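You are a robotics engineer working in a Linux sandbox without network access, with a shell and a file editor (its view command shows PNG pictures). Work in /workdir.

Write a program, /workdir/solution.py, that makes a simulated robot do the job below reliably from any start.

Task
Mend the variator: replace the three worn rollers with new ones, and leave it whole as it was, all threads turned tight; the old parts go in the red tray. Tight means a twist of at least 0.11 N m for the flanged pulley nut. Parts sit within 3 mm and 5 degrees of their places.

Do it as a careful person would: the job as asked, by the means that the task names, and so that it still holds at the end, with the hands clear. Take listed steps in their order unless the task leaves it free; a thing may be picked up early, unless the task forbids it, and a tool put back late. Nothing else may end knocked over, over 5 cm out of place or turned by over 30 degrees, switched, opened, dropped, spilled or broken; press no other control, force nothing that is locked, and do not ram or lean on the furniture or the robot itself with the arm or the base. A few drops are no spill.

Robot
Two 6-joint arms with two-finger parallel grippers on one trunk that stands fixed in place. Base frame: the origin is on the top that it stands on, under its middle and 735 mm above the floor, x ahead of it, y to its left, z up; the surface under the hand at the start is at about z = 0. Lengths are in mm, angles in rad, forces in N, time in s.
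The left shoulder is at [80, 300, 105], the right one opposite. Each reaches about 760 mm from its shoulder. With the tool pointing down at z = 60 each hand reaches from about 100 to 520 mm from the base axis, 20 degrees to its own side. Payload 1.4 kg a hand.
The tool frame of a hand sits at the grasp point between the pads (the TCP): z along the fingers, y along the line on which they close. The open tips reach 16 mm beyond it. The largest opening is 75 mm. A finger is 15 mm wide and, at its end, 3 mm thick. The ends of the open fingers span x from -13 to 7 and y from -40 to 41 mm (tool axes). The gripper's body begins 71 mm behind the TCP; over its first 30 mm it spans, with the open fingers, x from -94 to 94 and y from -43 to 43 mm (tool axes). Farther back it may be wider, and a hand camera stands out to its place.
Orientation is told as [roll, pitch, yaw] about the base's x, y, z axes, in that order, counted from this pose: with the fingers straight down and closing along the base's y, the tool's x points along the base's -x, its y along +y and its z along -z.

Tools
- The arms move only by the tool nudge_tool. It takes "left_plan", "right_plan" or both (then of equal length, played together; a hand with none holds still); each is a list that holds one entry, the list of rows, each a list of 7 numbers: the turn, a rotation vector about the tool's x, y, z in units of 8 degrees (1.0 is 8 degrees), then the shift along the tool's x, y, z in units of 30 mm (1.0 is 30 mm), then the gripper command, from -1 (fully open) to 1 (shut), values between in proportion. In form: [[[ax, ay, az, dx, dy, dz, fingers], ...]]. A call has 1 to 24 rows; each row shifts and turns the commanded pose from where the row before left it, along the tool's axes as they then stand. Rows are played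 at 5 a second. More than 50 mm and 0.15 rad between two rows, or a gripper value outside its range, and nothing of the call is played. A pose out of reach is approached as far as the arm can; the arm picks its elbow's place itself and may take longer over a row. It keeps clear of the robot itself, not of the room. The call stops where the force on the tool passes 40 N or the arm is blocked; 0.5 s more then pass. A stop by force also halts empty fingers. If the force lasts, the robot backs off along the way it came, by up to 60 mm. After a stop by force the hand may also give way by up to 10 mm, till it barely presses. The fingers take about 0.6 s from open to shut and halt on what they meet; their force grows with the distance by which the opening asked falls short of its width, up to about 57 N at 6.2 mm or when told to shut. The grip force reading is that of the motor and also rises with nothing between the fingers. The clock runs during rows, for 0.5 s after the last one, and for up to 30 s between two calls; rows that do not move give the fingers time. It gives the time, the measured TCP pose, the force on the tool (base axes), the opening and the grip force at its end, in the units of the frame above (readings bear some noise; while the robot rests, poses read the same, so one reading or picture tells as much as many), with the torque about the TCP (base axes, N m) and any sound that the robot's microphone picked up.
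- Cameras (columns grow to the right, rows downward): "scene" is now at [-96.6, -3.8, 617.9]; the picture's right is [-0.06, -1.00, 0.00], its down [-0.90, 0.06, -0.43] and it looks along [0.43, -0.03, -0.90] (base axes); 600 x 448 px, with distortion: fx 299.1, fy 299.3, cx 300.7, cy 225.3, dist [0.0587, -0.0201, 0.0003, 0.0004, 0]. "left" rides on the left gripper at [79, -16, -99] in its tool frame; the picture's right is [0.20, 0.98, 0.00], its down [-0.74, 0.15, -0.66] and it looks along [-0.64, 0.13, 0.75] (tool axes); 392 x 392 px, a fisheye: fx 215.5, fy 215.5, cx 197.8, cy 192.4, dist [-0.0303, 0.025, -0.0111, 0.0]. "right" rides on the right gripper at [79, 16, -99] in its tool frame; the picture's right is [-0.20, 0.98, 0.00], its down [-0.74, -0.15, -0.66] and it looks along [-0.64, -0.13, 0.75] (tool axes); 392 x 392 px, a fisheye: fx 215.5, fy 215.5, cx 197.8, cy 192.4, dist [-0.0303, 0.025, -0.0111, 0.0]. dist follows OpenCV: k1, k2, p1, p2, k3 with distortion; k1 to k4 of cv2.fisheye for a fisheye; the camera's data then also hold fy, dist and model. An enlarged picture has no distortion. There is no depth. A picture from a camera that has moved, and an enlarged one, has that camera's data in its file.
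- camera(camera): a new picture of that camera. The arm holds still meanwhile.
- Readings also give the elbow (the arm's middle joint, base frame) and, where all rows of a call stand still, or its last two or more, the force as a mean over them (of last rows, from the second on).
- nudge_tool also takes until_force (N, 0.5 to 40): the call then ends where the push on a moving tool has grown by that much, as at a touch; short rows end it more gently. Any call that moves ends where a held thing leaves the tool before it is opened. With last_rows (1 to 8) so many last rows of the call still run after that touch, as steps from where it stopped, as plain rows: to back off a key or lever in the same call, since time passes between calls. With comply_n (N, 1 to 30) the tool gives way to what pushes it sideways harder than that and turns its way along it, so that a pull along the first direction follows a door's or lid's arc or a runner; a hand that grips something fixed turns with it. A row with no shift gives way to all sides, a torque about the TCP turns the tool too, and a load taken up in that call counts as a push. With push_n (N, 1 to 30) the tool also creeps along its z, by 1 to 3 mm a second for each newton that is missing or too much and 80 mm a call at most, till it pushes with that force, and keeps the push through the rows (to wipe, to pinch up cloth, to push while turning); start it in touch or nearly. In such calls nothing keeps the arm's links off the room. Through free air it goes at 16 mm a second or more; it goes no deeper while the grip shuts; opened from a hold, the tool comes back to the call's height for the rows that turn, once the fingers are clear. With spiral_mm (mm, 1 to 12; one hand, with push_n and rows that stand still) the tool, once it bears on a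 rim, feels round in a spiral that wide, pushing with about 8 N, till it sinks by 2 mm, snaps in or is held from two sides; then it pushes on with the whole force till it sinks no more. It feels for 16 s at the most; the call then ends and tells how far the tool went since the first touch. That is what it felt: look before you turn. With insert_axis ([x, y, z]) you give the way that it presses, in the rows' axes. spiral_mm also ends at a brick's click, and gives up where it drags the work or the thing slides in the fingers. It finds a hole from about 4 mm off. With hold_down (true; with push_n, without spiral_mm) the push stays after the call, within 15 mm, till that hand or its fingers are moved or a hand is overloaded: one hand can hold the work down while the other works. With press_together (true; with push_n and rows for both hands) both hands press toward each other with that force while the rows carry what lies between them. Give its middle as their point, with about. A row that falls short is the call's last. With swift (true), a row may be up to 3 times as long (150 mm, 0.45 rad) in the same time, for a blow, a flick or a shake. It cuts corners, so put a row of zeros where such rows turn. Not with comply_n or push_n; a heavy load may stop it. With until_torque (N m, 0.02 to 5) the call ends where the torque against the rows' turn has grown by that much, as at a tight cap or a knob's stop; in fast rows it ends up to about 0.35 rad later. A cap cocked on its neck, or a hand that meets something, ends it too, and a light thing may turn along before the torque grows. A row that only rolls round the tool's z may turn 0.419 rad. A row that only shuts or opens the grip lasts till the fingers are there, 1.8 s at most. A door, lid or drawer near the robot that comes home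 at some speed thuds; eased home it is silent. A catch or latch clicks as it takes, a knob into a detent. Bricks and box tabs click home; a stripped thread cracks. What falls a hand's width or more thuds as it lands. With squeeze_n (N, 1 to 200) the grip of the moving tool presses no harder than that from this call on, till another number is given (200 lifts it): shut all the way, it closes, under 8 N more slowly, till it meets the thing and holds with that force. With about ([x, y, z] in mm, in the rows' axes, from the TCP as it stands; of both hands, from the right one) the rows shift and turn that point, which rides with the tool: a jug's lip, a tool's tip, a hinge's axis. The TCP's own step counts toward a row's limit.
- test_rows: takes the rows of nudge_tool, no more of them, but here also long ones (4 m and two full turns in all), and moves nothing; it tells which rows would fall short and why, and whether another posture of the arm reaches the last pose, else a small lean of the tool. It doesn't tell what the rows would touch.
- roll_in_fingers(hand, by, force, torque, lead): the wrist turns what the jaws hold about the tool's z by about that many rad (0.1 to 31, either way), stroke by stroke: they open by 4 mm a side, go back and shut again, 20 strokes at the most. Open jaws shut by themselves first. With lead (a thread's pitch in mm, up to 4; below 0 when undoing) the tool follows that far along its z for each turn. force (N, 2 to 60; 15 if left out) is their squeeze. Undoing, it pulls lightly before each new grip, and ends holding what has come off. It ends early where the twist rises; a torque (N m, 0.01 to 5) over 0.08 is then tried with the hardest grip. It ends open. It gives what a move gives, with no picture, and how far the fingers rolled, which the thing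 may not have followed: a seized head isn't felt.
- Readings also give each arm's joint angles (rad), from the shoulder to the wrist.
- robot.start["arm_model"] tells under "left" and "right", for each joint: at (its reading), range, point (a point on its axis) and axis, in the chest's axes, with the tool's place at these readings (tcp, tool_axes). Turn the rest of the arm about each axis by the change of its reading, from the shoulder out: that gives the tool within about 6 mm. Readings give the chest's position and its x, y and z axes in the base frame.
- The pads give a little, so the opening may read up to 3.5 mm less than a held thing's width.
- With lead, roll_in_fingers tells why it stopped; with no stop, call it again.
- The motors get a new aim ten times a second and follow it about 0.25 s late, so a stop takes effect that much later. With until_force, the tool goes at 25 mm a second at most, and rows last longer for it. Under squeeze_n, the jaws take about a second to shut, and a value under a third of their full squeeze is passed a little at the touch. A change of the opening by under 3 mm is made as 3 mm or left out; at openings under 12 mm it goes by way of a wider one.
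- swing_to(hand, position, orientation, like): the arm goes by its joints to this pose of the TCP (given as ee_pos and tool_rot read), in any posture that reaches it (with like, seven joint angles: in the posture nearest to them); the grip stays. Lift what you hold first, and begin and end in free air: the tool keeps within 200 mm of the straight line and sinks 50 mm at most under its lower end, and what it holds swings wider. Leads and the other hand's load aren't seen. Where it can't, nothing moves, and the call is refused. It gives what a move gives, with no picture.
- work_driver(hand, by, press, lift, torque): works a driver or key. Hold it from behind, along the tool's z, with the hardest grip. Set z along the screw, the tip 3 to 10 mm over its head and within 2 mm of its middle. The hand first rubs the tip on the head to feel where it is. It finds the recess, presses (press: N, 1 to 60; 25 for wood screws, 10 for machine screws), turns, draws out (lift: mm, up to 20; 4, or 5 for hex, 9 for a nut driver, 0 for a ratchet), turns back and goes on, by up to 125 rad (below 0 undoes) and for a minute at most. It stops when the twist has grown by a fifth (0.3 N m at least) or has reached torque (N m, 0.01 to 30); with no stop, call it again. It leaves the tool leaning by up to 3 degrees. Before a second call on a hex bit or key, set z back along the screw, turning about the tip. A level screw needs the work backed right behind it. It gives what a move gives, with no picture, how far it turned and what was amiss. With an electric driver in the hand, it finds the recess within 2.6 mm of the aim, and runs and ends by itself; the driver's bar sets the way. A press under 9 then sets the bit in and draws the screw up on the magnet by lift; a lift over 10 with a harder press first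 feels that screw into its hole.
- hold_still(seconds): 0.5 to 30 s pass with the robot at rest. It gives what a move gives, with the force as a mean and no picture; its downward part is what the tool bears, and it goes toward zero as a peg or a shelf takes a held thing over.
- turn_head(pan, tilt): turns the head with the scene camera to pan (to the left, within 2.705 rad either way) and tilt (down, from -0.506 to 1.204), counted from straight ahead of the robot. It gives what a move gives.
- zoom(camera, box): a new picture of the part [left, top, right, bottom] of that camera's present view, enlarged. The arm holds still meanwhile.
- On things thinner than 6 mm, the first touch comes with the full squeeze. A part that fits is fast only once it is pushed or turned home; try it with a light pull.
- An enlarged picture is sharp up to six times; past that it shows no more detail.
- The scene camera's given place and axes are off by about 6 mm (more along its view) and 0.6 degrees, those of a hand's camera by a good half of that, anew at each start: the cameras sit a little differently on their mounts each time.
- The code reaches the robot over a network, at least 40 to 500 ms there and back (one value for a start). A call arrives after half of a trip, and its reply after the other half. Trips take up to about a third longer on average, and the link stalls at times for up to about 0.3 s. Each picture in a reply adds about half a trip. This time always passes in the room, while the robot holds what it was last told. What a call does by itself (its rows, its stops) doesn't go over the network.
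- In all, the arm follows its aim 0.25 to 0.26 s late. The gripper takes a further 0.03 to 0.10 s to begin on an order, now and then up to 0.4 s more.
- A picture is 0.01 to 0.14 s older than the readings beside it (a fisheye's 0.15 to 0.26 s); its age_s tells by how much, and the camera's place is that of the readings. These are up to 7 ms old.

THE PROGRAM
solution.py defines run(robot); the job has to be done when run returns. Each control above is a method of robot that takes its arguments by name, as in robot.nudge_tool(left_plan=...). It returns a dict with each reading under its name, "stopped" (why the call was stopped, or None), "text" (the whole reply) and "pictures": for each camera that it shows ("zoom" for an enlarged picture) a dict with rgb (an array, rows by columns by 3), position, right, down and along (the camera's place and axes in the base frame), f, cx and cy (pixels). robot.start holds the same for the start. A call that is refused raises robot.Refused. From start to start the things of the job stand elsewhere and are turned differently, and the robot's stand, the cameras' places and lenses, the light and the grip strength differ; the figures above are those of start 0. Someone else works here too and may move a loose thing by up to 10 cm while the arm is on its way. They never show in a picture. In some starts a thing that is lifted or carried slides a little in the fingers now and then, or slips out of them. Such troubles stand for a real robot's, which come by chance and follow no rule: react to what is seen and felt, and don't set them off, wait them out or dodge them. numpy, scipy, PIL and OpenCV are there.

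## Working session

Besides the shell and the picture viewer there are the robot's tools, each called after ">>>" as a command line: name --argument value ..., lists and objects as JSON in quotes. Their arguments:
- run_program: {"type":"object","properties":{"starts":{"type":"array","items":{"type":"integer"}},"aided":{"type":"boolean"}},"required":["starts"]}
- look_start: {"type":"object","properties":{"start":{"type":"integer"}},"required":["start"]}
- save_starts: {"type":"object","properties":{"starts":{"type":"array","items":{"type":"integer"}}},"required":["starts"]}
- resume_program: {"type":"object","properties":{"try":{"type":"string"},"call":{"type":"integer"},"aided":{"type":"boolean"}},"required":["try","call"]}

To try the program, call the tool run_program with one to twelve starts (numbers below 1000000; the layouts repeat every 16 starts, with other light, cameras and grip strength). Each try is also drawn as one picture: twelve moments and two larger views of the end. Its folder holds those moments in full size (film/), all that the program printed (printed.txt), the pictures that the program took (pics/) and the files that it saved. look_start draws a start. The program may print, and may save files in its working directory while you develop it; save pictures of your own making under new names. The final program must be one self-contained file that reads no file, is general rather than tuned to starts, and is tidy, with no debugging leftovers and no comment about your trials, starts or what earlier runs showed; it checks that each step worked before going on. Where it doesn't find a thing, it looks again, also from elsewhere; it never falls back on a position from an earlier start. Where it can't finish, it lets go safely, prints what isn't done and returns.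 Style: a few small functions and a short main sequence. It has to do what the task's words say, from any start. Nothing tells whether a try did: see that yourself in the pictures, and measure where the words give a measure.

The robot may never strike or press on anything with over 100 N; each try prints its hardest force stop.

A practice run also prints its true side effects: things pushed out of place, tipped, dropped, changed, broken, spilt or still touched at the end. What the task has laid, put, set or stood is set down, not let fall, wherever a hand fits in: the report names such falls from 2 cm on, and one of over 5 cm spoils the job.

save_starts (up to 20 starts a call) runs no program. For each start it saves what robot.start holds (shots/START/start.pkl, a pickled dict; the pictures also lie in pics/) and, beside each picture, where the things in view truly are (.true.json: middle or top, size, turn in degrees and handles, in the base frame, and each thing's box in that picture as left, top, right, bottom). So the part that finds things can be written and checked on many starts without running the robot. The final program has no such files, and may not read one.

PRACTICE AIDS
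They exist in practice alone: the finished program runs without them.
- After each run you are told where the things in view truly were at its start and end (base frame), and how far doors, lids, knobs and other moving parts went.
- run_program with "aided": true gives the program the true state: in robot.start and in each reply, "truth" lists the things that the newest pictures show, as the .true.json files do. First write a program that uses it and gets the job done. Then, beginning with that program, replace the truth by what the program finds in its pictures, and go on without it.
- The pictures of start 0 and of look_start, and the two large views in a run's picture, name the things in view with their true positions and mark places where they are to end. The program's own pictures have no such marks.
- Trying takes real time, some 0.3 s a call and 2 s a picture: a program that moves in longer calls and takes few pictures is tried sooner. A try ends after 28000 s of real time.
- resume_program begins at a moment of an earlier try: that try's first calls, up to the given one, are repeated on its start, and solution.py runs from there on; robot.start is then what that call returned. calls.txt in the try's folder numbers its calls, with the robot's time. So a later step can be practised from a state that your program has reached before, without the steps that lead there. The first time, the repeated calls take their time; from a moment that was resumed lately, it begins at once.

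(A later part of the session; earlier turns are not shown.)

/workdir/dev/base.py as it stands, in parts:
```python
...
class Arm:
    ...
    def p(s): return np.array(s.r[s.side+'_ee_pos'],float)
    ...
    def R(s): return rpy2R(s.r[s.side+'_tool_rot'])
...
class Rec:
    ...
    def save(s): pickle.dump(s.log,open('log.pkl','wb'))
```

>>> run_program --starts '[0]'

```text
start 0: the program ran to its end; ended at 39 s after 36 calls; force stops 0; side effects: none; picture: runs/005_start0/film.png
truly, at the start (base frame, mm): finned sheave middle [225.0, 30.0, 33.0], turned -90.0 degrees; sliding sheave middle [225.0, 30.0, 67.0], turned -90.0 degrees; green roller middle [348.0, 93.0, 10.0], turned -156.0 degrees; green roller middle [339.0, 137.0, 8.0], turned 68.0 degrees; green roller middle [65.0, 63.0, 10.0], turned 146.0 degrees; dark ramp plate middle [224.0, 30.0, 89.0], turned -90.0 degrees; flanged pulley nut middle [225.0, 30.0, 108.0], turned -90.0 degrees; red tray top [290.0, -164.0, 4.0], turned -83.0 degrees; new spark plug middle [310.0, 310.0, 39.0], turned -90.0 degrees; red plug boot middle [312.0, 360.0, 40.0], turned 0.0 degrees; tall head nut middle [320.0, 410.0, 32.0], turned -90.0 degrees; thick head washer middle [235.0, 310.0, 27.0], turned -90.0 degrees; tall head nut middle [275.0, 410.0, 32.0], turned -90.0 degrees; thick head washer middle [235.0, 360.0, 27.0], turned -90.0 degrees; tall head nut middle [320.0, 460.0, 32.0], turned -90.0 degrees; wooden peg board middle [250.0, 385.0, 15.0], turned -90.0 degrees
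truly, at the end (base frame, mm): finned sheave middle [225.0, 30.0, 33.0], turned -90.0 degrees; sliding sheave middle [225.0, 30.0, 67.0], turned -90.0 degrees; green roller middle [339.0, 137.0, 8.0], turned 68.0 degrees; green roller middle [225.0, 60.0, 70.0], turned 90.0 degrees; green roller middle [65.0, 63.0, 10.0], turned 146.0 degrees; dark ramp plate middle [224.0, 30.0, 89.0], turned -90.0 degrees; flanged pulley nut middle [225.0, 30.0, 108.0], turned -90.0 degrees; worn roller middle [199.0, 45.0, 70.0], turned 150.0 degrees; red tray top [290.0, -164.0, 4.0], turned -83.0 degrees; wooden roller cradle middle [250.0, 179.0, 8.0], turned -91.0 degrees; black fin damper middle [185.0, 310.0, 16.0], turned -90.0 degrees; thick head washer middle [235.0, 310.0, 27.0], turned -90.0 degrees; red tray middle [290.0, -164.0, 14.0], turned -83.0 degrees; new spark plug middle [310.0, 310.0, 39.0], turned -90.0 degrees; black fin damper middle [185.0, 355.0, 16.0], turned -90.0 degrees; thick head washer middle [235.0, 360.0, 27.0], turned -90.0 degrees
dict_keys(['stopped', 'text', '5.27 times; it has an f, cx and cy of its own', 'pictures'])
g t 3.7 p [262.7 249.2 160. ] rpy [-0.23  0.11 -0.06] F [2.1, 0.4, 1.3] T [-0.02, -0.05, 0.0] w 75.1 0.0 q [0.202, -0.068, 0.0, 1.752, 1.457, 1.567, 0.201] 
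g t 6.1 p [261.8 249.8 159.6] rpy [-0.23  0.11  0.11] F [1.8, 0.3, 1.4] T [-0.03, -0.02, 0.04] w 49.0 0.1 q [0.199, -0.072, 0.0, 1.758, 1.457, 1.567, 0.201] 
g t 8.6 p [261.7 249.6 159.5] rpy [-0.23  0.11  0.  ] F [1.9, -0.9, 1.3] T [0.01, 0.02, -0.02] w 26.1 0.1 q [0.199, -0.072, 0.0, 1.758, 1.457, 1.567, 0.201] 
g t 11.0 p [261.4 249.6 159.6] rpy [-0.17  0.23  0.  ] F [0.3, -1.1, 0.4] T [0.01, 0.01, -0.01] w 0.0 44.0 q [0.199, -0.072, 0.0, 1.758, 1.457, 1.567, 0.201] 
b t 15.9 p [224.7  30.  160.2] rpy [  0.06  -0.11 -57.12] F [-2.6, 5.1, -2.8] T [-0.08, -0.04, 0.02] w 75.1 0.1 q [1.021, 0.358, 0.0, 1.26, 1.522, 1.573, 0.023] 
b t 19.4 p [224.9  30.4 159.6] rpy [  0.11   0.11 -17.07] F [1.1, -2.4, 1.1] T [0.03, 0.0, -0.02] w 75.1 0.0 q [0.939, 0.318, 0.0, 1.318, 1.51, 1.571, 0.641] 
b t 23.0 p [224.7  30.1 160.8] rpy [ 0.   -0.11 28.71] F [1.4, 0.0, 0.1] T [0.0, 0.02, -0.01] w 75.1 0.1 q [0.887, 0.197, 0.0, 1.466, 1.478, 1.573, 1.388] 
b t 29.2 p [224.6  29.7 159.8] rpy [   0.11    0.   -103.3 ] F [2.5, -4.0, 1.8] T [0.01, 0.01, 0.04] w 75.1 0.0 q [1.112, 0.309, 0.0, 1.328, 1.503, 1.571, -0.691] 
b t 32.8 p [224.4  30.  139.4] rpy [  0.    -0.06 -57.18] F [-0.5, 0.6, 0.6] T [0.0, -0.01, -0.02] w 75.1 0.1 q [1.021, 0.344, 0.0, 1.363, 1.433, 1.571, 0.023]
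```

```bash
cd /workdir; cat > dev/mont.py <<'E'
import sys,glob
from PIL import Image,ImageDraw
def mont(files,out,cols=4,sc=1.0):
    ims=[Image.open(f).convert('RGB') for f in files]
    ims=[i.resize((int(i.width*sc),int(i.height*sc)),Image.LANCZOS) for i in ims]
    w=max(i.width for i in ims);h=max(i.height for i in ims)
    W=Image.new('RGB',(w*min(cols,len(ims)),h*((len(ims)+cols-1)//cols)))
    for k,(i,f) in enumerate(zip(ims,files)):
        ImageDraw.Draw(i).text((2,2),f.split('/')[-1][:-4],fill=(255,255,0)); W.paste(i,((k%cols)*w,(k//cols)*h))
    W.save(out)
if __name__=='__main__':
    mont(sys.argv[3:],'/workdir/pics/a.png',int(sys.argv[1]),float(sys.argv[2]))
E
ls runs/005_start0/pics | grep png | tr '\n' ' '; cd runs/005_start0/pics; python3 -c "
import glob,sys
sys.path.insert(0,'/workdir/dev')
from mont import *
f=[x for x in sorted(glob.glob('*.png')) if Image.open(x).width==392 and not x.startswith('000')]
mont(f,'/workdir/pics/a.png',5)
f=[x for x in sorted(glob.glob('*.png')) if Image.open(x).width!=392 and not x.startswith('000')]
mont(f[1:],'/workdir/pics/b.png',2)
"
```

```text
000_left.png 000_right.png 000_scene.png 001_zoom.png 004_zoom.png 005_zoom.png 008_zoom.png 009_zoom.png 011_zoom.png 012_zoom.png 014_zoom.png 016_zoom.png 017_zoom.png 020_zoom.png 024_zoom.png 027_zoom.png 031_zoom.png 034_zoom.png 035_zoom.png 040_left.png 041_zoom.png 
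```

View /workdir/pics/a.png

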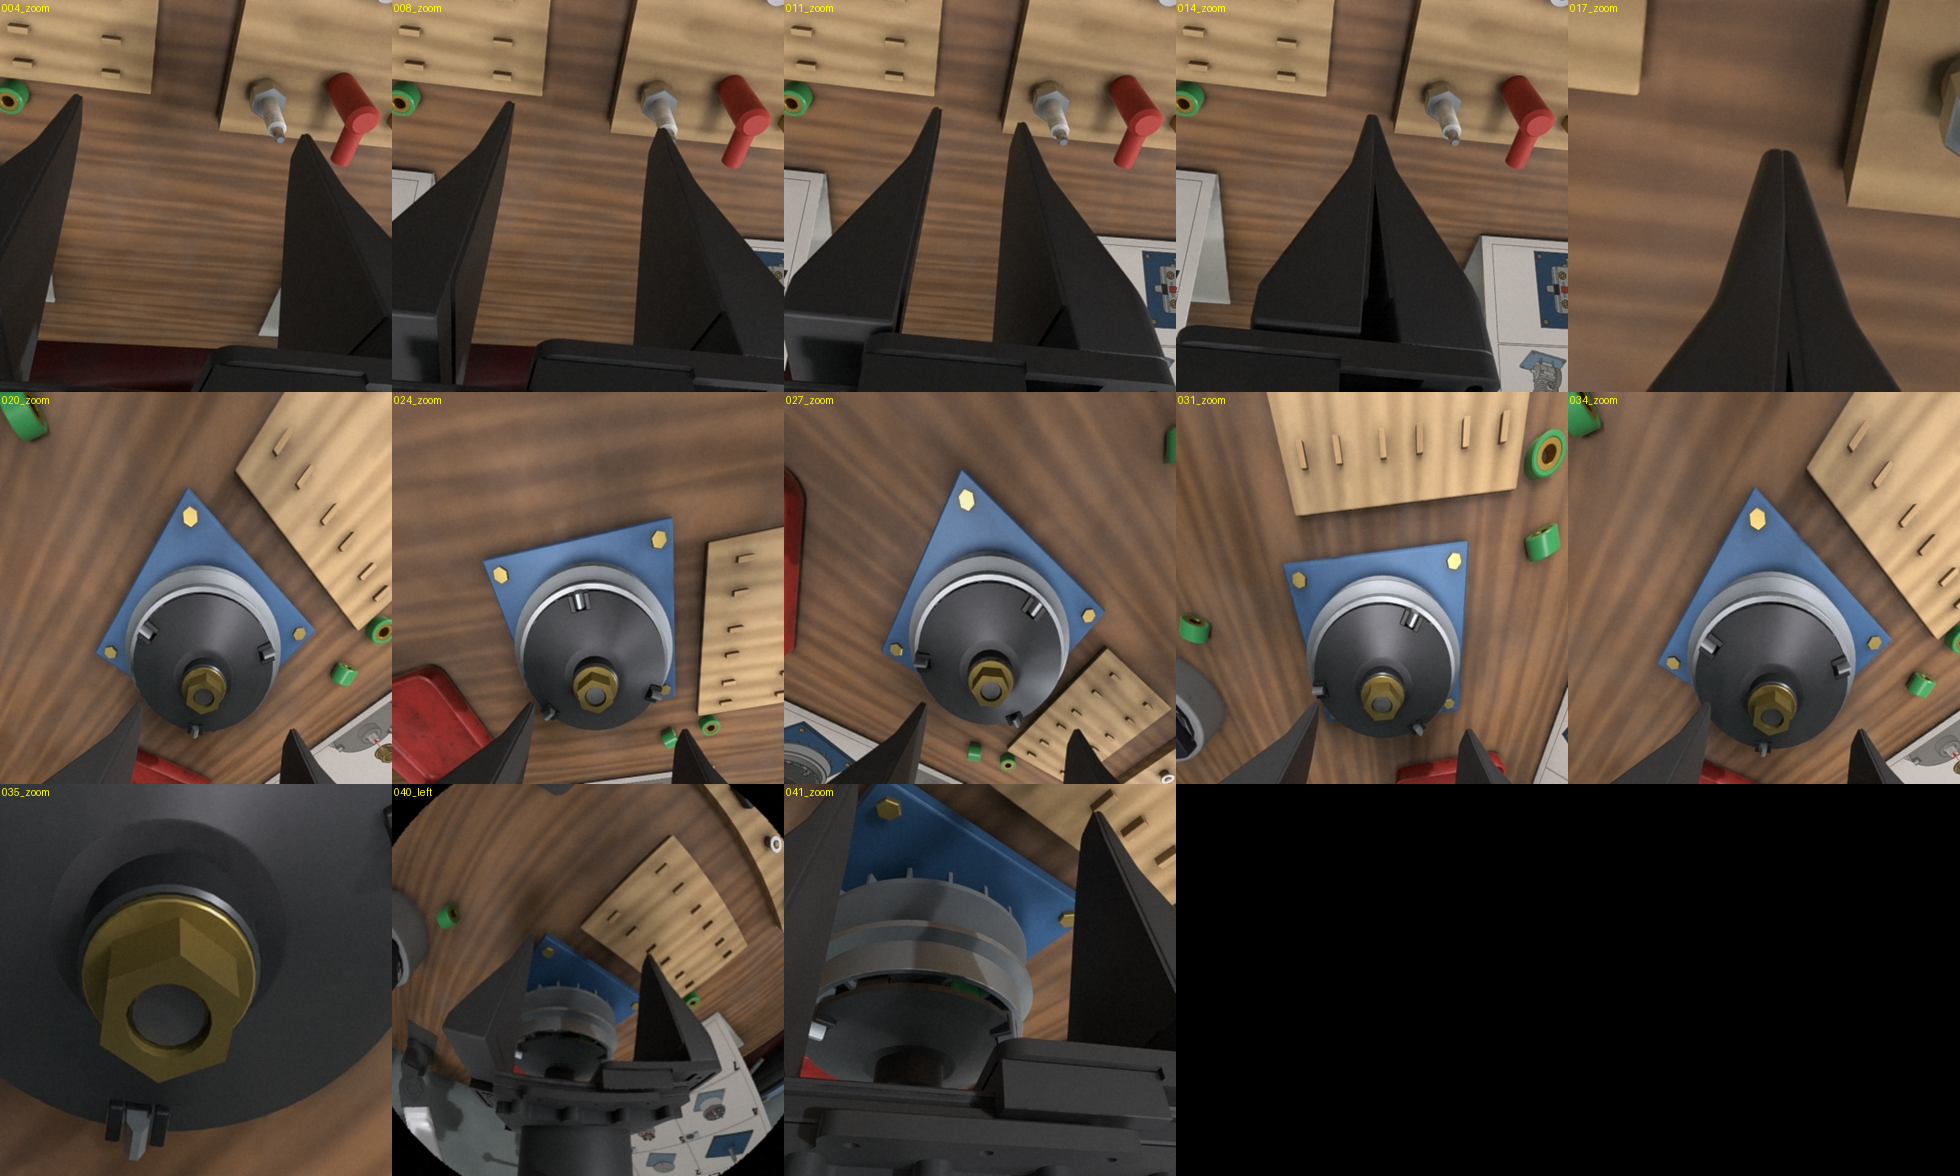

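View /workdir/pics/b.png

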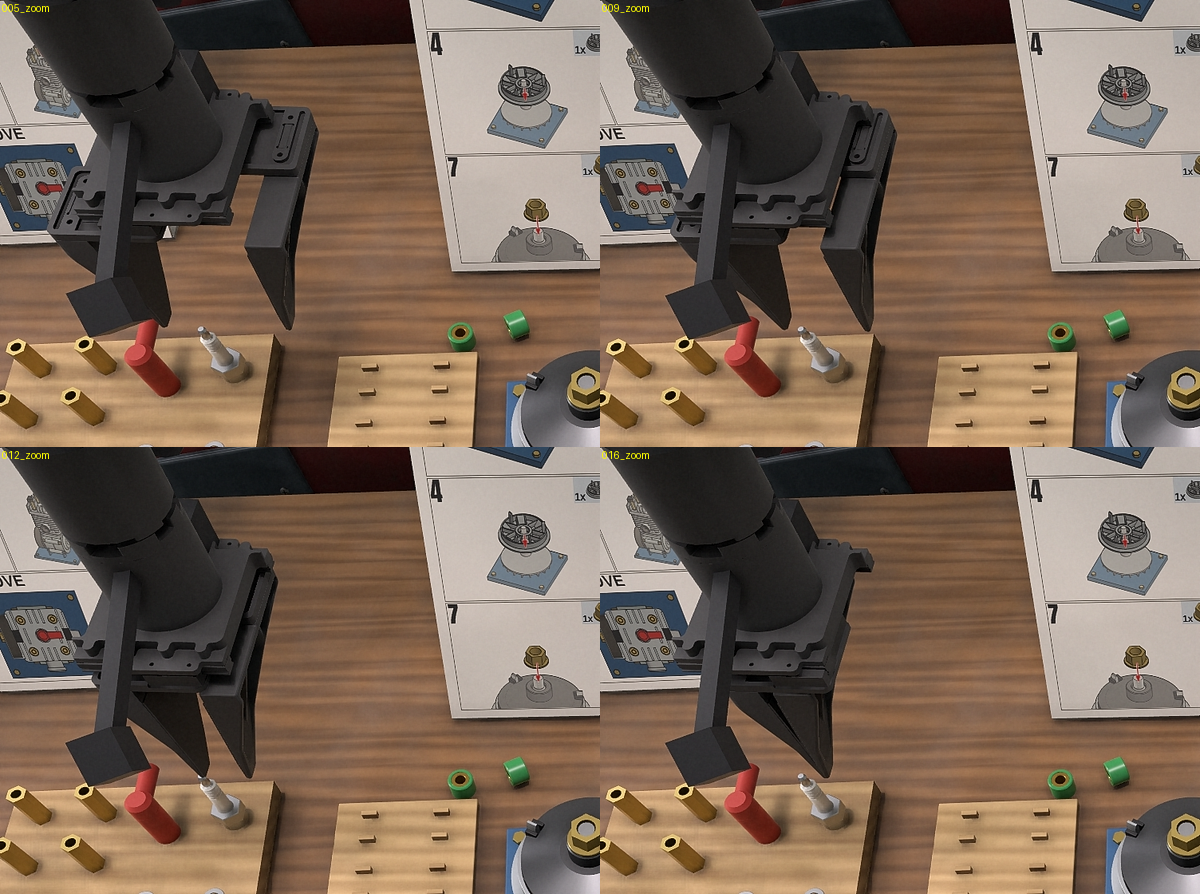

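```bash
cd /workdir; cat > dev/vis.py <<'E'
import numpy as np, cv2, pickle, json
from base import *
from scipy.optimize import least_squares
from scipy.ndimage import map_coordinates
class Cam:
    def __init__(s,d):
        s.rgb=d['rgb']; s.p=np.array(d['position'],float)
        u,_,v=np.linalg.svd(np.array([d['right'],d['down'],d['along']],float).T); s.R=u@v
        s.f=np.array([d['f'],d.get('fy',d['f'])]); s.c=np.array([d['cx'],d['cy']]); s.model=d.get('model'); s.dist=np.array(d.get('dist',[0]*5),float)
        s.p0=s.p.copy(); s.R0=s.R.copy()
    def proj(s,P,p=None,R=None):
        X=(np.atleast_2d(P)-(s.p if p is None else p))@(s.R if R is None else R)
        x=X[:,:2]/X[:,2:]
        if s.model=='fisheye':
            r=np.linalg.norm(X[:,:2],axis=1)+1e-12; t=np.arctan2(r,X[:,2]); k=s.dist
            x=X[:,:2]*(t*(1+k[0]*t**2+k[1]*t**4+k[2]*t**6+k[3]*t**8)/r)[:,None]
        elif s.model=='radial':
            r2=(x**2).sum(1); k=s.dist
            x=x*(1+k[0]*r2+k[1]*r2**2)[:,None]+np.c_[2*k[2]*x[:,0]*x[:,1]+k[3]*(r2+2*x[:,0]**2),k[2]*(r2+2*x[:,1]**2)+2*k[3]*x[:,0]*x[:,1]]
        return x*s.f+s.c
    def ray(s,uv):
        x=(np.atleast_2d(uv).astype(float)-s.c)/s.f
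        if s.model=='fisheye':
            td=np.linalg.norm(x,axis=1)+1e-12; t=td.copy(); k=s.dist
            for _ in range(12): t=td/(1+k[0]*t**2+k[1]*t**4+k[2]*t**6+k[3]*t**8)
            d=np.c_[x*(np.sin(t)/td)[:,None],np.cos(t)]
        else:
            if s.model=='radial': x=cv2.undistortPoints(x[:,None],np.eye(3),s.dist)[:,0]
            d=np.c_[x,np.ones(len(x))]; d/=np.linalg.norm(d,axis=1)[:,None]
        return d@s.R.T
    def hit(s,uv,z):
        d=s.ray(uv); return s.p+d*((z-s.p[2])/d[:,2])[:,None]
def load(run,side='left'):
    L=pickle.load(open(f'/workdir/runs/{run}/log.pkl','rb')); out=[]; last=L[0][2]
    for i,(n,kw,r) in enumerate(L):
        if 'left_ee_pos' in r: last=r
        if n in('zoom','camera'):
            c=Cam(list(r['pictures'].values())[0]); c.name=kw['camera']; c.read=last; c.i=i; c.kw=kw; c.truth=r.get('truth'); out.append(c)
    return out
def circ(r,z,n=72,c=(0,0)):
    a=np.linspace(0,2*np.pi,n,endpoint=False)
    return np.c_[c[0]+r*np.cos(a),c[1]+r*np.sin(a),np.full(n,z)],np.c_[-np.sin(a),np.cos(a),0*a]
def seg(a,b,n):
    a=np.array(a,float);b=np.array(b,float);t=(np.arange(n)+.5)/n
    return a+t[:,None]*(b-a),np.tile((b-a)/np.linalg.norm(b-a),(n,1))
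def draw(c,Ps,sc=2,cols=None):
    im=cv2.resize(c.rgb,None,fx=sc,fy=sc,interpolation=cv2.INTER_CUBIC).copy()
    for i,P in enumerate(Ps):
        col=[(255,0,0),(0,255,0),(255,255,0),(255,0,255),(0,255,255)][i%5]
        for u in (c.proj(P)+.5)*sc-.5:
            if np.all(np.abs(u)<5000): cv2.circle(im,(int(round(u[0]*4)),int(round(u[1]*4))),4,col,-1,cv2.LINE_AA,2)
    return im
def tile(ims,cols,out='/workdir/pics/a.png'):
    h=max(i.shape[0] for i in ims);w=max(i.shape[1] for i in ims)
    W=np.zeros((h*((len(ims)+cols-1)//cols),w*min(cols,len(ims)),3),np.uint8)
    for k,i in enumerate(ims):
        if i.ndim==2: i=np.dstack([i]*3)
        W[k//cols*h:k//cols*h+i.shape[0],k%cols*w:k%cols*w+i.shape[1]]=i
    cv2.imwrite(out,W[...,::-1])
E
cat > dev/t1.py <<'E'
from vis import *
C=load('005_start0'); O=np.array([225,30,0.])
for k,c in enumerate(C): print(k,c.i,c.name,c.kw,c.f,c.c)
c=C[0]
# base corners, bolts clicked in the scene zoom
for z in [8,10,12]:
    print(z,c.hit([[132,124],[440,111],[460,394],[126,410]],z)-O)
    print(c.hit([[150,382],[434,368],[419,126]],z+4)-O)
print(c.hit([[270,122]],115)-O)
def model(a=65,h=8):
    return [np.vstack([seg([a*x0,a*y0,h],[a*x1,a*y1,h],20)[0] for x0,y0,x1,y1 in [(-1,-1,1,-1),(1,-1,1,1),(1,1,-1,1),(-1,1,-1,-1)]])+O,circ(57.5,55)[0]+O,circ(47.5,78)[0]+O,circ(13,102)[0]+O,circ(6,115,20)[0]+O]
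tile([draw(C[0],model(),2),draw(C[10],model(),2.2)],2)
E
cd dev; python3 t1.py
```

```text
0 1 scene {'camera': 'scene', 'box': [235, 165, 320, 250]} [1576.6 1576.6] [421.7 316.7]
1 4 left {'camera': 'left', 'box': [110, 110, 290, 290]} [403.9 403.9] [190.3 177. ]
2 5 scene {'camera': 'scene', 'box': [100, 60, 250, 210]} [906. 906.] [673.3 492.3]
3 7 left {'camera': 'left', 'box': [110, 110, 290, 290]} [403.9 403.9] [190.3 177. ]
4 8 scene {'camera': 'scene', 'box': [100, 60, 250, 210]} [906. 906.] [673.3 492.3]
5 10 left {'camera': 'left', 'box': [110, 110, 290, 290]} [403.9 403.9] [190.3 177. ]
6 11 scene {'camera': 'scene', 'box': [100, 60, 250, 210]} [906. 906.] [673.3 492.3]
7 13 left {'camera': 'left', 'box': [110, 110, 290, 290]} [403.9 403.9] [190.3 177. ]
8 14 scene {'camera': 'scene', 'box': [100, 60, 250, 210]} [906. 906.] [673.3 492.3]
9 15 left {'camera': 'left', 'box': [165, 135, 231, 201]} [1235. 1235.] [194.7 341.4]
10 18 left {'camera': 'left', 'box': [90, 10, 290, 210]} [272.2 272.2] [215.2 365.7]
11 21 left {'camera': 'left', 'box': [90, 10, 290, 210]} [272.2 272.2] [215.2 365.7]
12 24 left {'camera': 'left', 'box': [90, 10, 290, 210]} [272.2 272.2] [215.2 365.7]
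13 27 left {'camera': 'left', 'box': [90, 10, 290, 210]} [272.2 272.2] [215.2 365.7]
14 30 left {'camera': 'left', 'box': [90, 10, 290, 210]} [272.2 272.2] [215.2 365.7]
15 31 left {'camera': 'left', 'box': [155, 115, 235, 195]} [993. 993.] [209.7 379.7]
16 35 left {'camera': 'left'} [215.5 215.5] [197.8 192.4]
17 36 left {'camera': 'left', 'box': [120, 160, 280, 320]} [432.7 432.7] [189.6  73.6]
8 [[ 70.09  73.92   8.  ]
 [ 68.46 -66.07   8.  ]
 [-71.13 -65.2    8.  ]
 [-69.79  74.04   8.  ]]
[[-59.47  63.58  12.  ]
 [-60.37 -54.97  12.  ]
 [ 58.54 -55.89  12.  ]]
10 [[ 68.8   73.57  10.  ]
 [ 67.18 -65.97  10.  ]
 [-71.95 -65.09  10.  ]
 [-70.62  73.68  10.  ]]
[[-60.33  63.26  14.  ]
 [-61.24 -54.9   14.  ]
 [ 57.28 -55.82  14.  ]]
12 [[ 67.52  73.21  12.  ]
 [ 65.91 -65.86  12.  ]
 [-72.77 -64.99  12.  ]
 [-71.45  73.33  12.  ]]
[[-61.2   62.94  16.  ]
 [-62.1  -54.83  16.  ]
 [ 56.03 -55.74  16.  ]]
[[ -0.91   3.45 115.  ]]
```

View /workdir/pics/a.png

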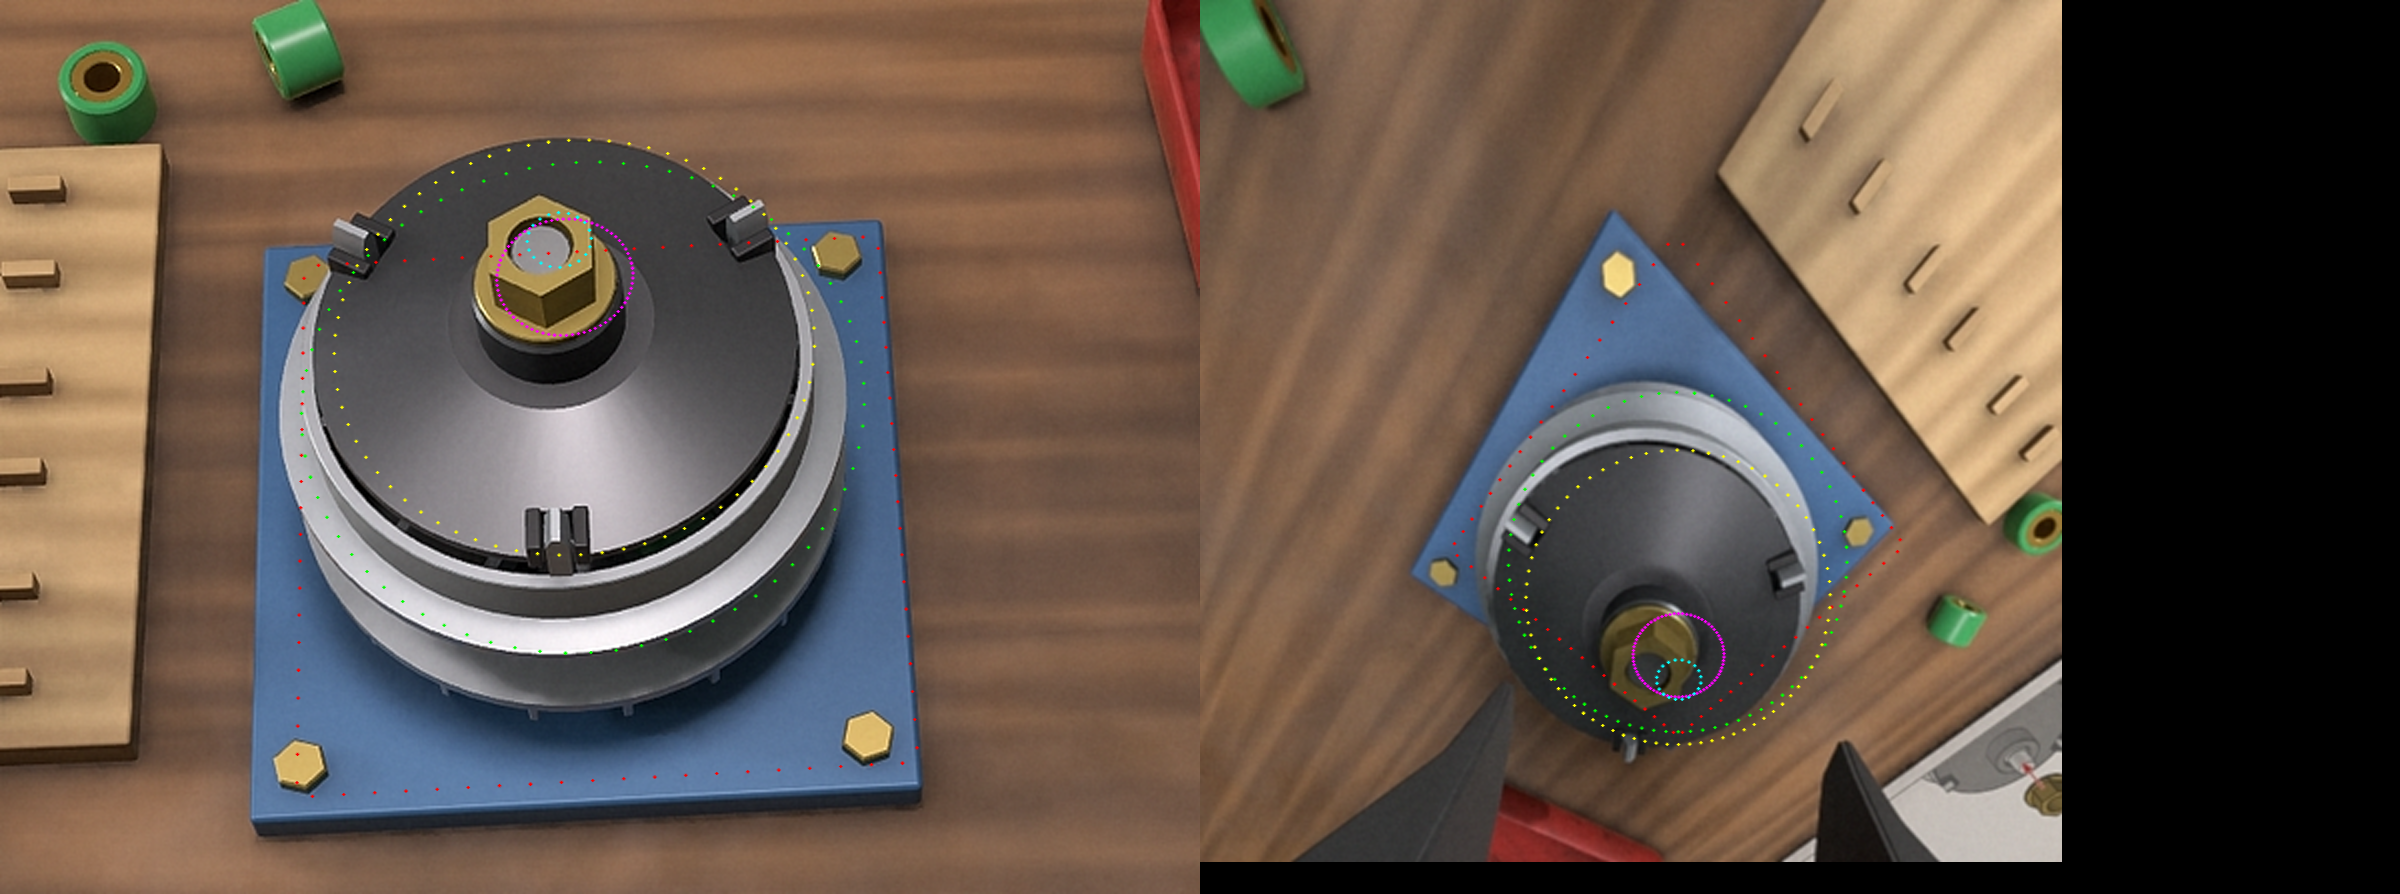

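```bash
cd /workdir; cat > dev/fit.py <<'E'
from vis import *
def chans(rgb):
    f=cv2.GaussianBlur(rgb.astype(np.float32),(0,0),0.7)+4; s=f.sum(2)
    return dict(blue=(f[...,2]-f[...,0])/s*3,gold=((f[...,0]+f[...,1])/2-f[...,2])/s*3,lum=np.log(s),green=(f[...,1]-(f[...,0]+f[...,2])/2)/s*3,lin=s/300,
      lblue=(f[...,2]-f[...,0])/100,lgold=((f[...,0]+f[...,1])/2-f[...,2])/100)
def hidden(P,cam,discs,O):
    h=np.zeros(len(P),bool)
    for r,z in discs:
        t=(z-P[:,2])/(cam[2]-P[:,2]); X=P+t[:,None]*(cam-P)-O
        h|=(z>P[:,2]+0.6)&(np.hypot(X[:,0],X[:,1])<r+0.8)
    return h
def normals(c,P,T):
    u=c.proj(P); t=c.proj(P+0.2*T)-u; t/=np.linalg.norm(t,axis=1)[:,None]+1e-12
    return u,np.c_[-t[:,1],t[:,0]]
def search(c,img,P,T,sign,w,thr):
    """sign +1: channel is higher on the left of the tangent seen from above (inside of ccw contour)"""
    u,n=normals(c,P,T); s=np.arange(-w-1,w+1.01,0.5)
    X=u[:,None]+s[None,:,None]*n[:,None]
    v=map_coordinates(img,[X[...,1],X[...,0]],order=1,mode='nearest')
    g=-(v[:,2:]-v[:,:-2])*sign if sign else np.abs(v[:,2:]-v[:,:-2]); s=s[1:-1]
    k=np.argmax(g*np.exp(-0.5*(s/w)**2),1).clip(1,len(s)-2); i=np.arange(len(u))
    a,b,d=g[i,k-1],g[i,k],g[i,k+1]
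    o=s[k]+0.25*np.clip((a-d)/np.minimum(a-2*b+d,-1e-6),-2,2)
    H,W=img.shape
    ok=(b>thr)&(b>=a*0.9)&(b>=d*0.9)&(u[:,0]>3)&(u[:,0]<W-4)&(u[:,1]>3)&(u[:,1]<H-4)
    return u+o[:,None]*n,n,ok
def poly(V,n):
    S=[seg(V[i],V[(i+1)%len(V)],n) for i in range(len(V))]
    return np.vstack([s[0] for s in S]),np.vstack([s[1] for s in S])
def hexa(r,z,a0,c=(0,0),n=3):
    a=a0+np.arange(6)*np.pi/3
    return poly(np.c_[c[0]+r*np.cos(a),c[1]+r*np.sin(a),np.full(6,z)],n)
E
cat > dev/t2.py <<'E'
from fit import *
C=load('005_start0'); O=np.array([225,30,0.])
C=[C[i] for i in [0,10,11,12,13,14,15]]
# initial poses from gold blobs
for c in C:
    c.ch=chans(c.rgb)
    if c.name=='scene': c.p=c.p+[1,-4,0]; continue
    if c is C[-1]: c.p,c.R=C[-2].p,C[-2].R; continue
    blue=(c.ch['blue']>0.4).astype(np.uint8)
    cs,hi=cv2.findContours(blue,cv2.RETR_CCOMP,cv2.CHAIN_APPROX_NONE)
    uv=[k[:,0].mean(0) for k,h in zip(cs,hi[0]) if h[3]>=0 and cv2.contourArea(k)>40]
    B=np.array([[x,y,12] for x in(-60,60) for y in(-60,60)])+O
    pb=c.proj(B); idx=[np.argmin(np.linalg.norm(pb-u,axis=1)) for u in uv]
    n,l,st,ce=cv2.connectedComponentsWithStats((c.ch['gold']>0.75).astype(np.uint8))
    un=c.proj(O+[0,0,107])[0]; k=[i for i in range(1,n) if st[i,4]>300]; k=min(k,key=lambda i:np.linalg.norm(ce[i]-un))
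    P=np.vstack([B[idx],O+[0,0,107]]); U=np.vstack(uv+[ce[k]])
    s=least_squares(lambda x:np.r_[(c.proj(P,c.p0+x[:3],rv(x[3:])@c.R0)-U).ravel(),x[:3]/20,x[3:]/0.1],np.zeros(6))
    c.p=c.p0+s.x[:3]; c.R=rv(s.x[3:])@c.R0; print(len(uv),s.x[:3],np.degrees(s.x[3:]),s.fun[:-6])
names=['a','h','b','zb','rb','zs','rp','zp','rc','zc','rf','zf','rn','rh']
x0=np.array([70,8,60,12,5.8,57,47.5,79,50.5,72,13,103,11,14.])
def model(x):
    m=dict(zip(names,x)); a=m['a'];h=m['h']; E=[]
    E.append((poly([[-a,-a,h],[a,-a,h],[a,a,h],[-a,a,h]],30),'lblue',1,'base'))
    for sx in(-1,1):
        for sy in(-1,1): E.append((circ(m['rb'],m['zb'],12,(sx*m['b'],sy*m['b'])),'lblue',-1,'bolt'))
    E.append((circ(57.5,m['zs'],90),'lin',1,'sheave'))
    E.append((circ(m['rp'],m['zp'],90),'lum',0,'plate'))
    E.append((circ(m['rc'],m['zc'],90),'lin',1,'cup'))
    E.append((circ(m['rf'],m['zf'],40),'lgold',1,'flange'))
    E.append((circ(6.5,115,20),'lgold',-1,'hole'))
    return E
x=x0.copy()
for it,w in enumerate([6,4,3,2,2,2]):
    m=dict(zip(names,x)); discs=[(57.5,m['zs']),(57.5,40),(m['rp'],m['zp']),(m['rc'],m['zc']),(11,115),(11,108),(48,89.)][:-1]
    obs=[]
    for c in C:
        o=[]
        for (P,T),ch,sg,nm in model(x):
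            P=P+O; U,n,ok=search(c,c.ch[ch],P,T,-sg,w*(1 if c.f[0]<500 else 2),0.02); ok&=~hidden(P,c.p,discs,O)
            if nm=='base':
                ok&=np.einsum('ij,ij->i',np.c_[T[:,1],-T[:,0],0*T[:,0]],c.p-P)<10
            if nm=='plate': ok&=((P-O)[:,:2]@(c.p-O)[:2]<0)
            o.append((U,n,ok))
        obs.append(o)
    def res(y,det=False):
        E=model(y[:len(x)]); r=[]
        for k,(c,o) in enumerate(zip(C,obs)):
            d=y[len(x)+6*k:][:6]
            for (e,(U,n,ok)) in zip(E,o):
                q=((c.proj(e[0][0]+O,c.p+d[:3],rv(d[3:])@c.R)-U)*n).sum(1)[ok]; r.append(q)
                if det and ok.sum() and e[3]!='bolt': print(k,e[3],ok.sum(),np.median(q).round(2),np.median(abs(q)).round(2),end=' | ')
            if det: print()
        return np.r_[np.concatenate(r),(y[:len(x)]-x0)/3,(y[0]-70)*30,(y[1]-8)*30]
    s=least_squares(res,np.r_[x,np.zeros(6*len(C))],loss='soft_l1',f_scale=0.4,x_scale=np.r_[np.ones(len(x)),np.tile([1,1,1,.005,.005,.005],len(C))],max_nfev=15)
    if it==5: res(s.x,True)
    x=s.x[:len(x)]
    for k,c in enumerate(C):
        d=s.x[len(x)+6*k:][:6]; c.p=c.p+d[:3]; c.R=rv(d[3:])@c.R
print(dict(zip(names,x.round(2).tolist())))
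for c in C: print(c.name,c.p-c.p0,np.degrees(lg(c.R@c.R0.T)))
tile([draw(c,[e[0][0]+O for e in model(x)],2) for c in [C[0],C[2],C[-1],C[-2]]],2)
E
cd dev; time python3 t2.py
```

```text
Traceback (most recent call last):
  File "/workdir/dev/t2.py", line 15, in <module>
    un=c.proj(O+[0,0,107])[0]; k=[i for i in range(1,n) if st[i,4]>300]; k=min(k,key=lambda i:np.linalg.norm(ce[i]-un))
                                                                           ~~~^^^^^^^^^^^^^^^^^^^^^^^^^^^^^^^^^^^^^^^^^
ValueError: min() iterable argument is empty

real	0m0.434s
user	0m0.564s
sys	0m0.039s
```

View /workdir/pics/a.png

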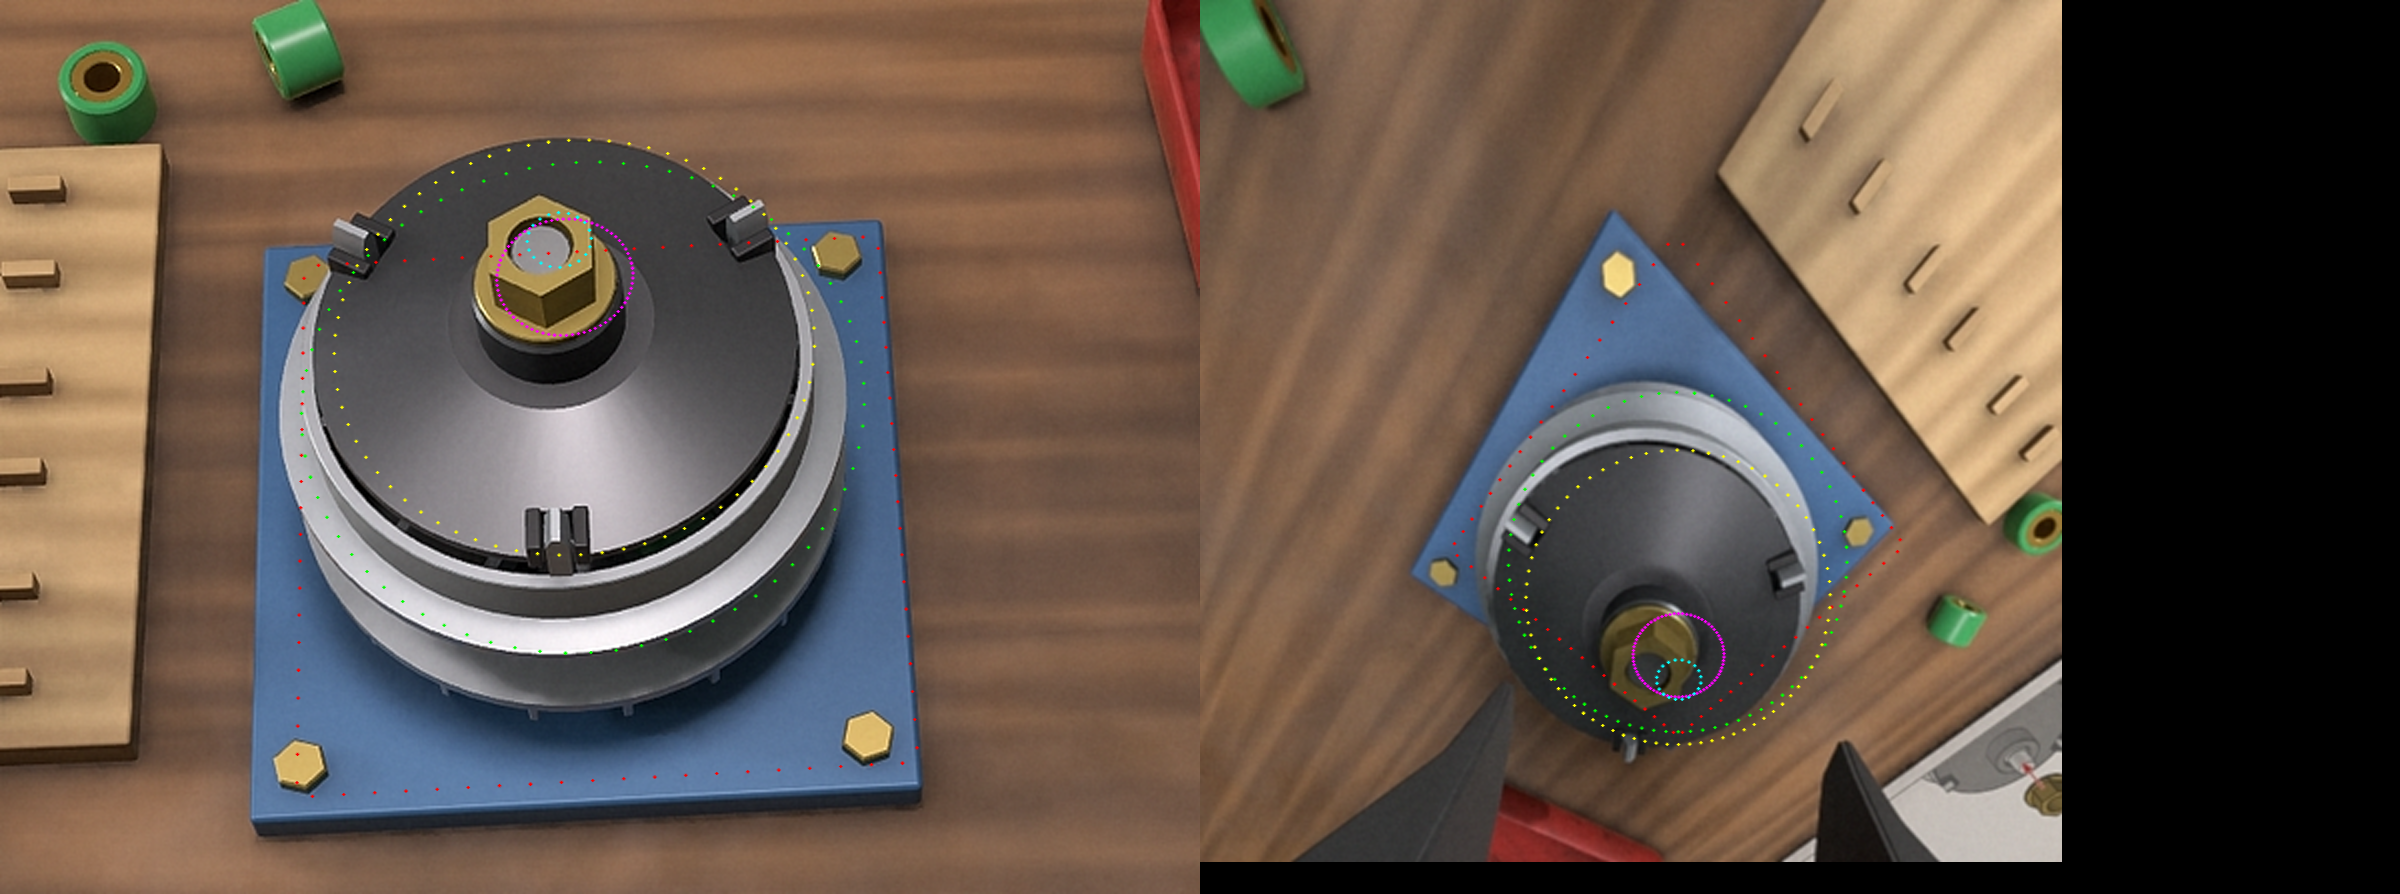

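```bash
cd /workdir/dev; sed -i "s/(c.ch\['gold'\]>0.75)/((c.ch['gold']>0.45)\&(c.rgb[...,1]>0.8*c.rgb[...,0]))/" t2.py; sed -i 's/,2) for c in \[C\[0\],C\[2\],C\[-1\],C\[-2\]\]\],2)/,1.6) for c in [C[0],C[2],C[-1],C[-2]]],2)/' t2.py; time python3 t2.py
```

```text
2 [14.17 -0.51  7.21] [ 3.06  0.57 -4.34] [-0.1  -0.03  0.09 -0.05  0.    0.09]
2 [13.41  5.98  4.23] [ 2.49  1.92 -4.58] [ 0.08 -0.12 -0.08  0.01  0.02  0.11]
2 [  66.59   55.1  -120.77] [-19.15  26.59  -0.84] [ 0.15 -0.28 -0.22 -0.01  0.02  0.09]
2 [11.25 -8.5   7.05] [ 3.63 -0.65 -4.07] [ 0.05 -0.13 -0.09  0.01  0.05  0.11]
2 [13.74  0.25  6.75] [ 3.09  0.61 -4.5 ] [-0.09 -0.04  0.09 -0.04 -0.    0.08]
0 base 26 0.69 1.75 | 0 sheave 26 0.28 1.7 | 0 plate 43 -0.06 0.25 | 0 cup 37 -0.05 0.16 | 0 flange 3 0.12 1.1 | 0 hole 5 -2.7 2.7 | 
1 base 20 0.01 0.54 | 1 sheave 16 0.24 1.25 | 1 plate 43 0.04 0.11 | 1 cup 15 0.02 0.1 | 
2 base 15 0.89 0.89 | 2 sheave 29 0.04 0.51 | 2 plate 43 -0.22 0.37 | 2 cup 7 -0.34 0.34 | 2 hole 6 -0.35 0.7 | 
3 plate 1 0.02 0.02 | 3 hole 2 -0.01 0.01 | 
4 base 21 -0.03 0.63 | 4 sheave 16 -0.26 0.91 | 4 plate 42 0.09 0.23 | 4 cup 17 0.15 0.16 | 
5 base 19 0.22 1.01 | 5 sheave 18 -0.92 1.05 | 5 plate 43 0.06 0.17 | 5 cup 17 0.12 0.13 | 
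6 plate 25 -0.04 0.11 | 
{'a': 65.97, 'h': 8.0, 'b': 60.72, 'zb': 6.91, 'rb': 11.19, 'zs': 46.25, 'rp': 48.25, 'zp': 80.91, 'rc': 48.68, 'zc': 76.61, 'rf': 9.05, 'zf': 104.59, 'rn': 11.0, 'rh': 14.0}
scene [12.61 -3.33 14.95] [-0.25  1.47  0.3 ]
left [13.22  0.84  7.83] [ 2.97  0.51 -4.49]
left [17.33  2.51  0.86] [ 3.21  2.23 -4.71]
left [  63.98   51.46 -125.5 ] [-20.22  27.6   -0.91]
left [11.59 -4.18  7.05] [ 2.71 -0.61 -4.01]
left [12.56  1.72  7.03] [ 2.88  0.45 -4.57]
left [15.35 -5.1   7.  ] [ 4.52  1.02 -4.73]
real	0m7.391s
user	0m12.880s
sys	0m0.129s
```

```bash
cd /workdir/dev; sed -i "s/P,T,-sg,/P,T,sg,/" t2.py; sed -i "s/pb=c.proj(B);/pb=c.proj(B,c.p+[13,0,6],rv(np.radians([3,1,-4.4]))@c.R);/; s/if h\[3\]>=0 and cv2.contourArea(k)>40\]/if h[3]>=0 and 40<cv2.contourArea(k)<600]/" t2.py; sed -i "s/    n,l,st,ce=/    uv,idx=zip(*[(u,i) for u,i in zip(uv,idx) if np.linalg.norm(pb[i]-u)<20]); uv=list(uv); idx=list(idx)\n    n,l,st,ce=/" t2.py; time python3 t2.py
```

```text
2 [14.17 -0.51  7.21] [ 3.06  0.57 -4.34] [-0.1  -0.03  0.09 -0.05  0.    0.09]
2 [13.41  5.98  4.23] [ 2.49  1.92 -4.58] [ 0.08 -0.12 -0.08  0.01  0.02  0.11]
1 [4.28 2.81 5.31] [ 3.14  1.52 -3.27] [ 0.04 -0.01 -0.04  0.02]
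2 [11.25 -8.5   7.05] [ 3.63 -0.65 -4.07] [ 0.05 -0.13 -0.09  0.01  0.05  0.11]
2 [13.74  0.25  6.75] [ 3.09  0.61 -4.5 ] [-0.09 -0.04  0.09 -0.04 -0.    0.08]
0 base 70 0.09 0.09 | 0 sheave 61 -0.06 0.14 | 0 plate 45 -0.03 0.21 | 0 cup 57 -0.07 0.13 | 0 flange 26 0.29 0.29 | 0 hole 20 0.67 0.67 | 
1 base 78 -0.05 0.08 | 1 sheave 46 0.02 0.1 | 1 plate 44 0.05 0.22 | 1 cup 46 0.05 0.31 | 1 flange 25 -0.16 0.19 | 1 hole 14 0.91 0.91 | 
2 base 83 -0.01 0.07 | 2 sheave 53 -0.05 0.1 | 2 plate 42 0.19 0.31 | 2 cup 39 0.06 0.1 | 2 flange 25 0.03 0.18 | 2 hole 19 0.98 0.98 | 
3 base 76 0.05 0.08 | 3 sheave 50 -0.11 0.12 | 3 plate 42 0.05 0.43 | 3 cup 47 0.04 0.22 | 3 flange 25 0.12 0.15 | 3 hole 20 0.98 0.98 | 
4 base 83 -0.1 0.12 | 4 sheave 48 0.06 0.22 | 4 plate 42 -0.0 0.19 | 4 cup 44 0.1 0.26 | 4 flange 25 -0.09 0.17 | 4 hole 15 0.94 0.94 | 
5 base 75 -0.05 0.09 | 5 sheave 44 0.02 0.1 | 5 plate 42 -0.01 0.14 | 5 cup 40 0.09 0.28 | 5 flange 25 -0.18 0.26 | 5 hole 14 0.86 0.86 | 
6 plate 26 -0.01 0.48 | 6 flange 24 -0.07 0.4 | 6 hole 11 2.58 2.58 | 
{'a': 70.0, 'h': 8.0, 'b': 59.05, 'zb': 12.34, 'rb': 5.19, 'zs': 57.32, 'rp': 47.56, 'zp': 79.43, 'rc': 50.83, 'zc': 73.25, 'rf': 13.61, 'zf': 102.39, 'rn': 11.0, 'rh': 14.0}
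scene [ 5.12 -2.89  0.18] [-0.26  0.33  0.29]
left [10.84  2.74  1.77] [ 2.14 -0.35 -4.39]
left [ 6.57  6.71 -0.43] [ 2.35  0.09 -4.51]
left [ 1.21  7.71 -2.99] [ 2.15  0.46 -4.29]
left [12.25 -2.5   2.16] [ 1.95 -0.46 -4.17]
left [10.93  2.98  1.83] [ 2.22 -0.26 -4.49]
left [11.77  0.91  5.22] [ 3.08  0.48 -4.12]
real	0m6.664s
user	0m11.855s
sys	0m0.162s
```

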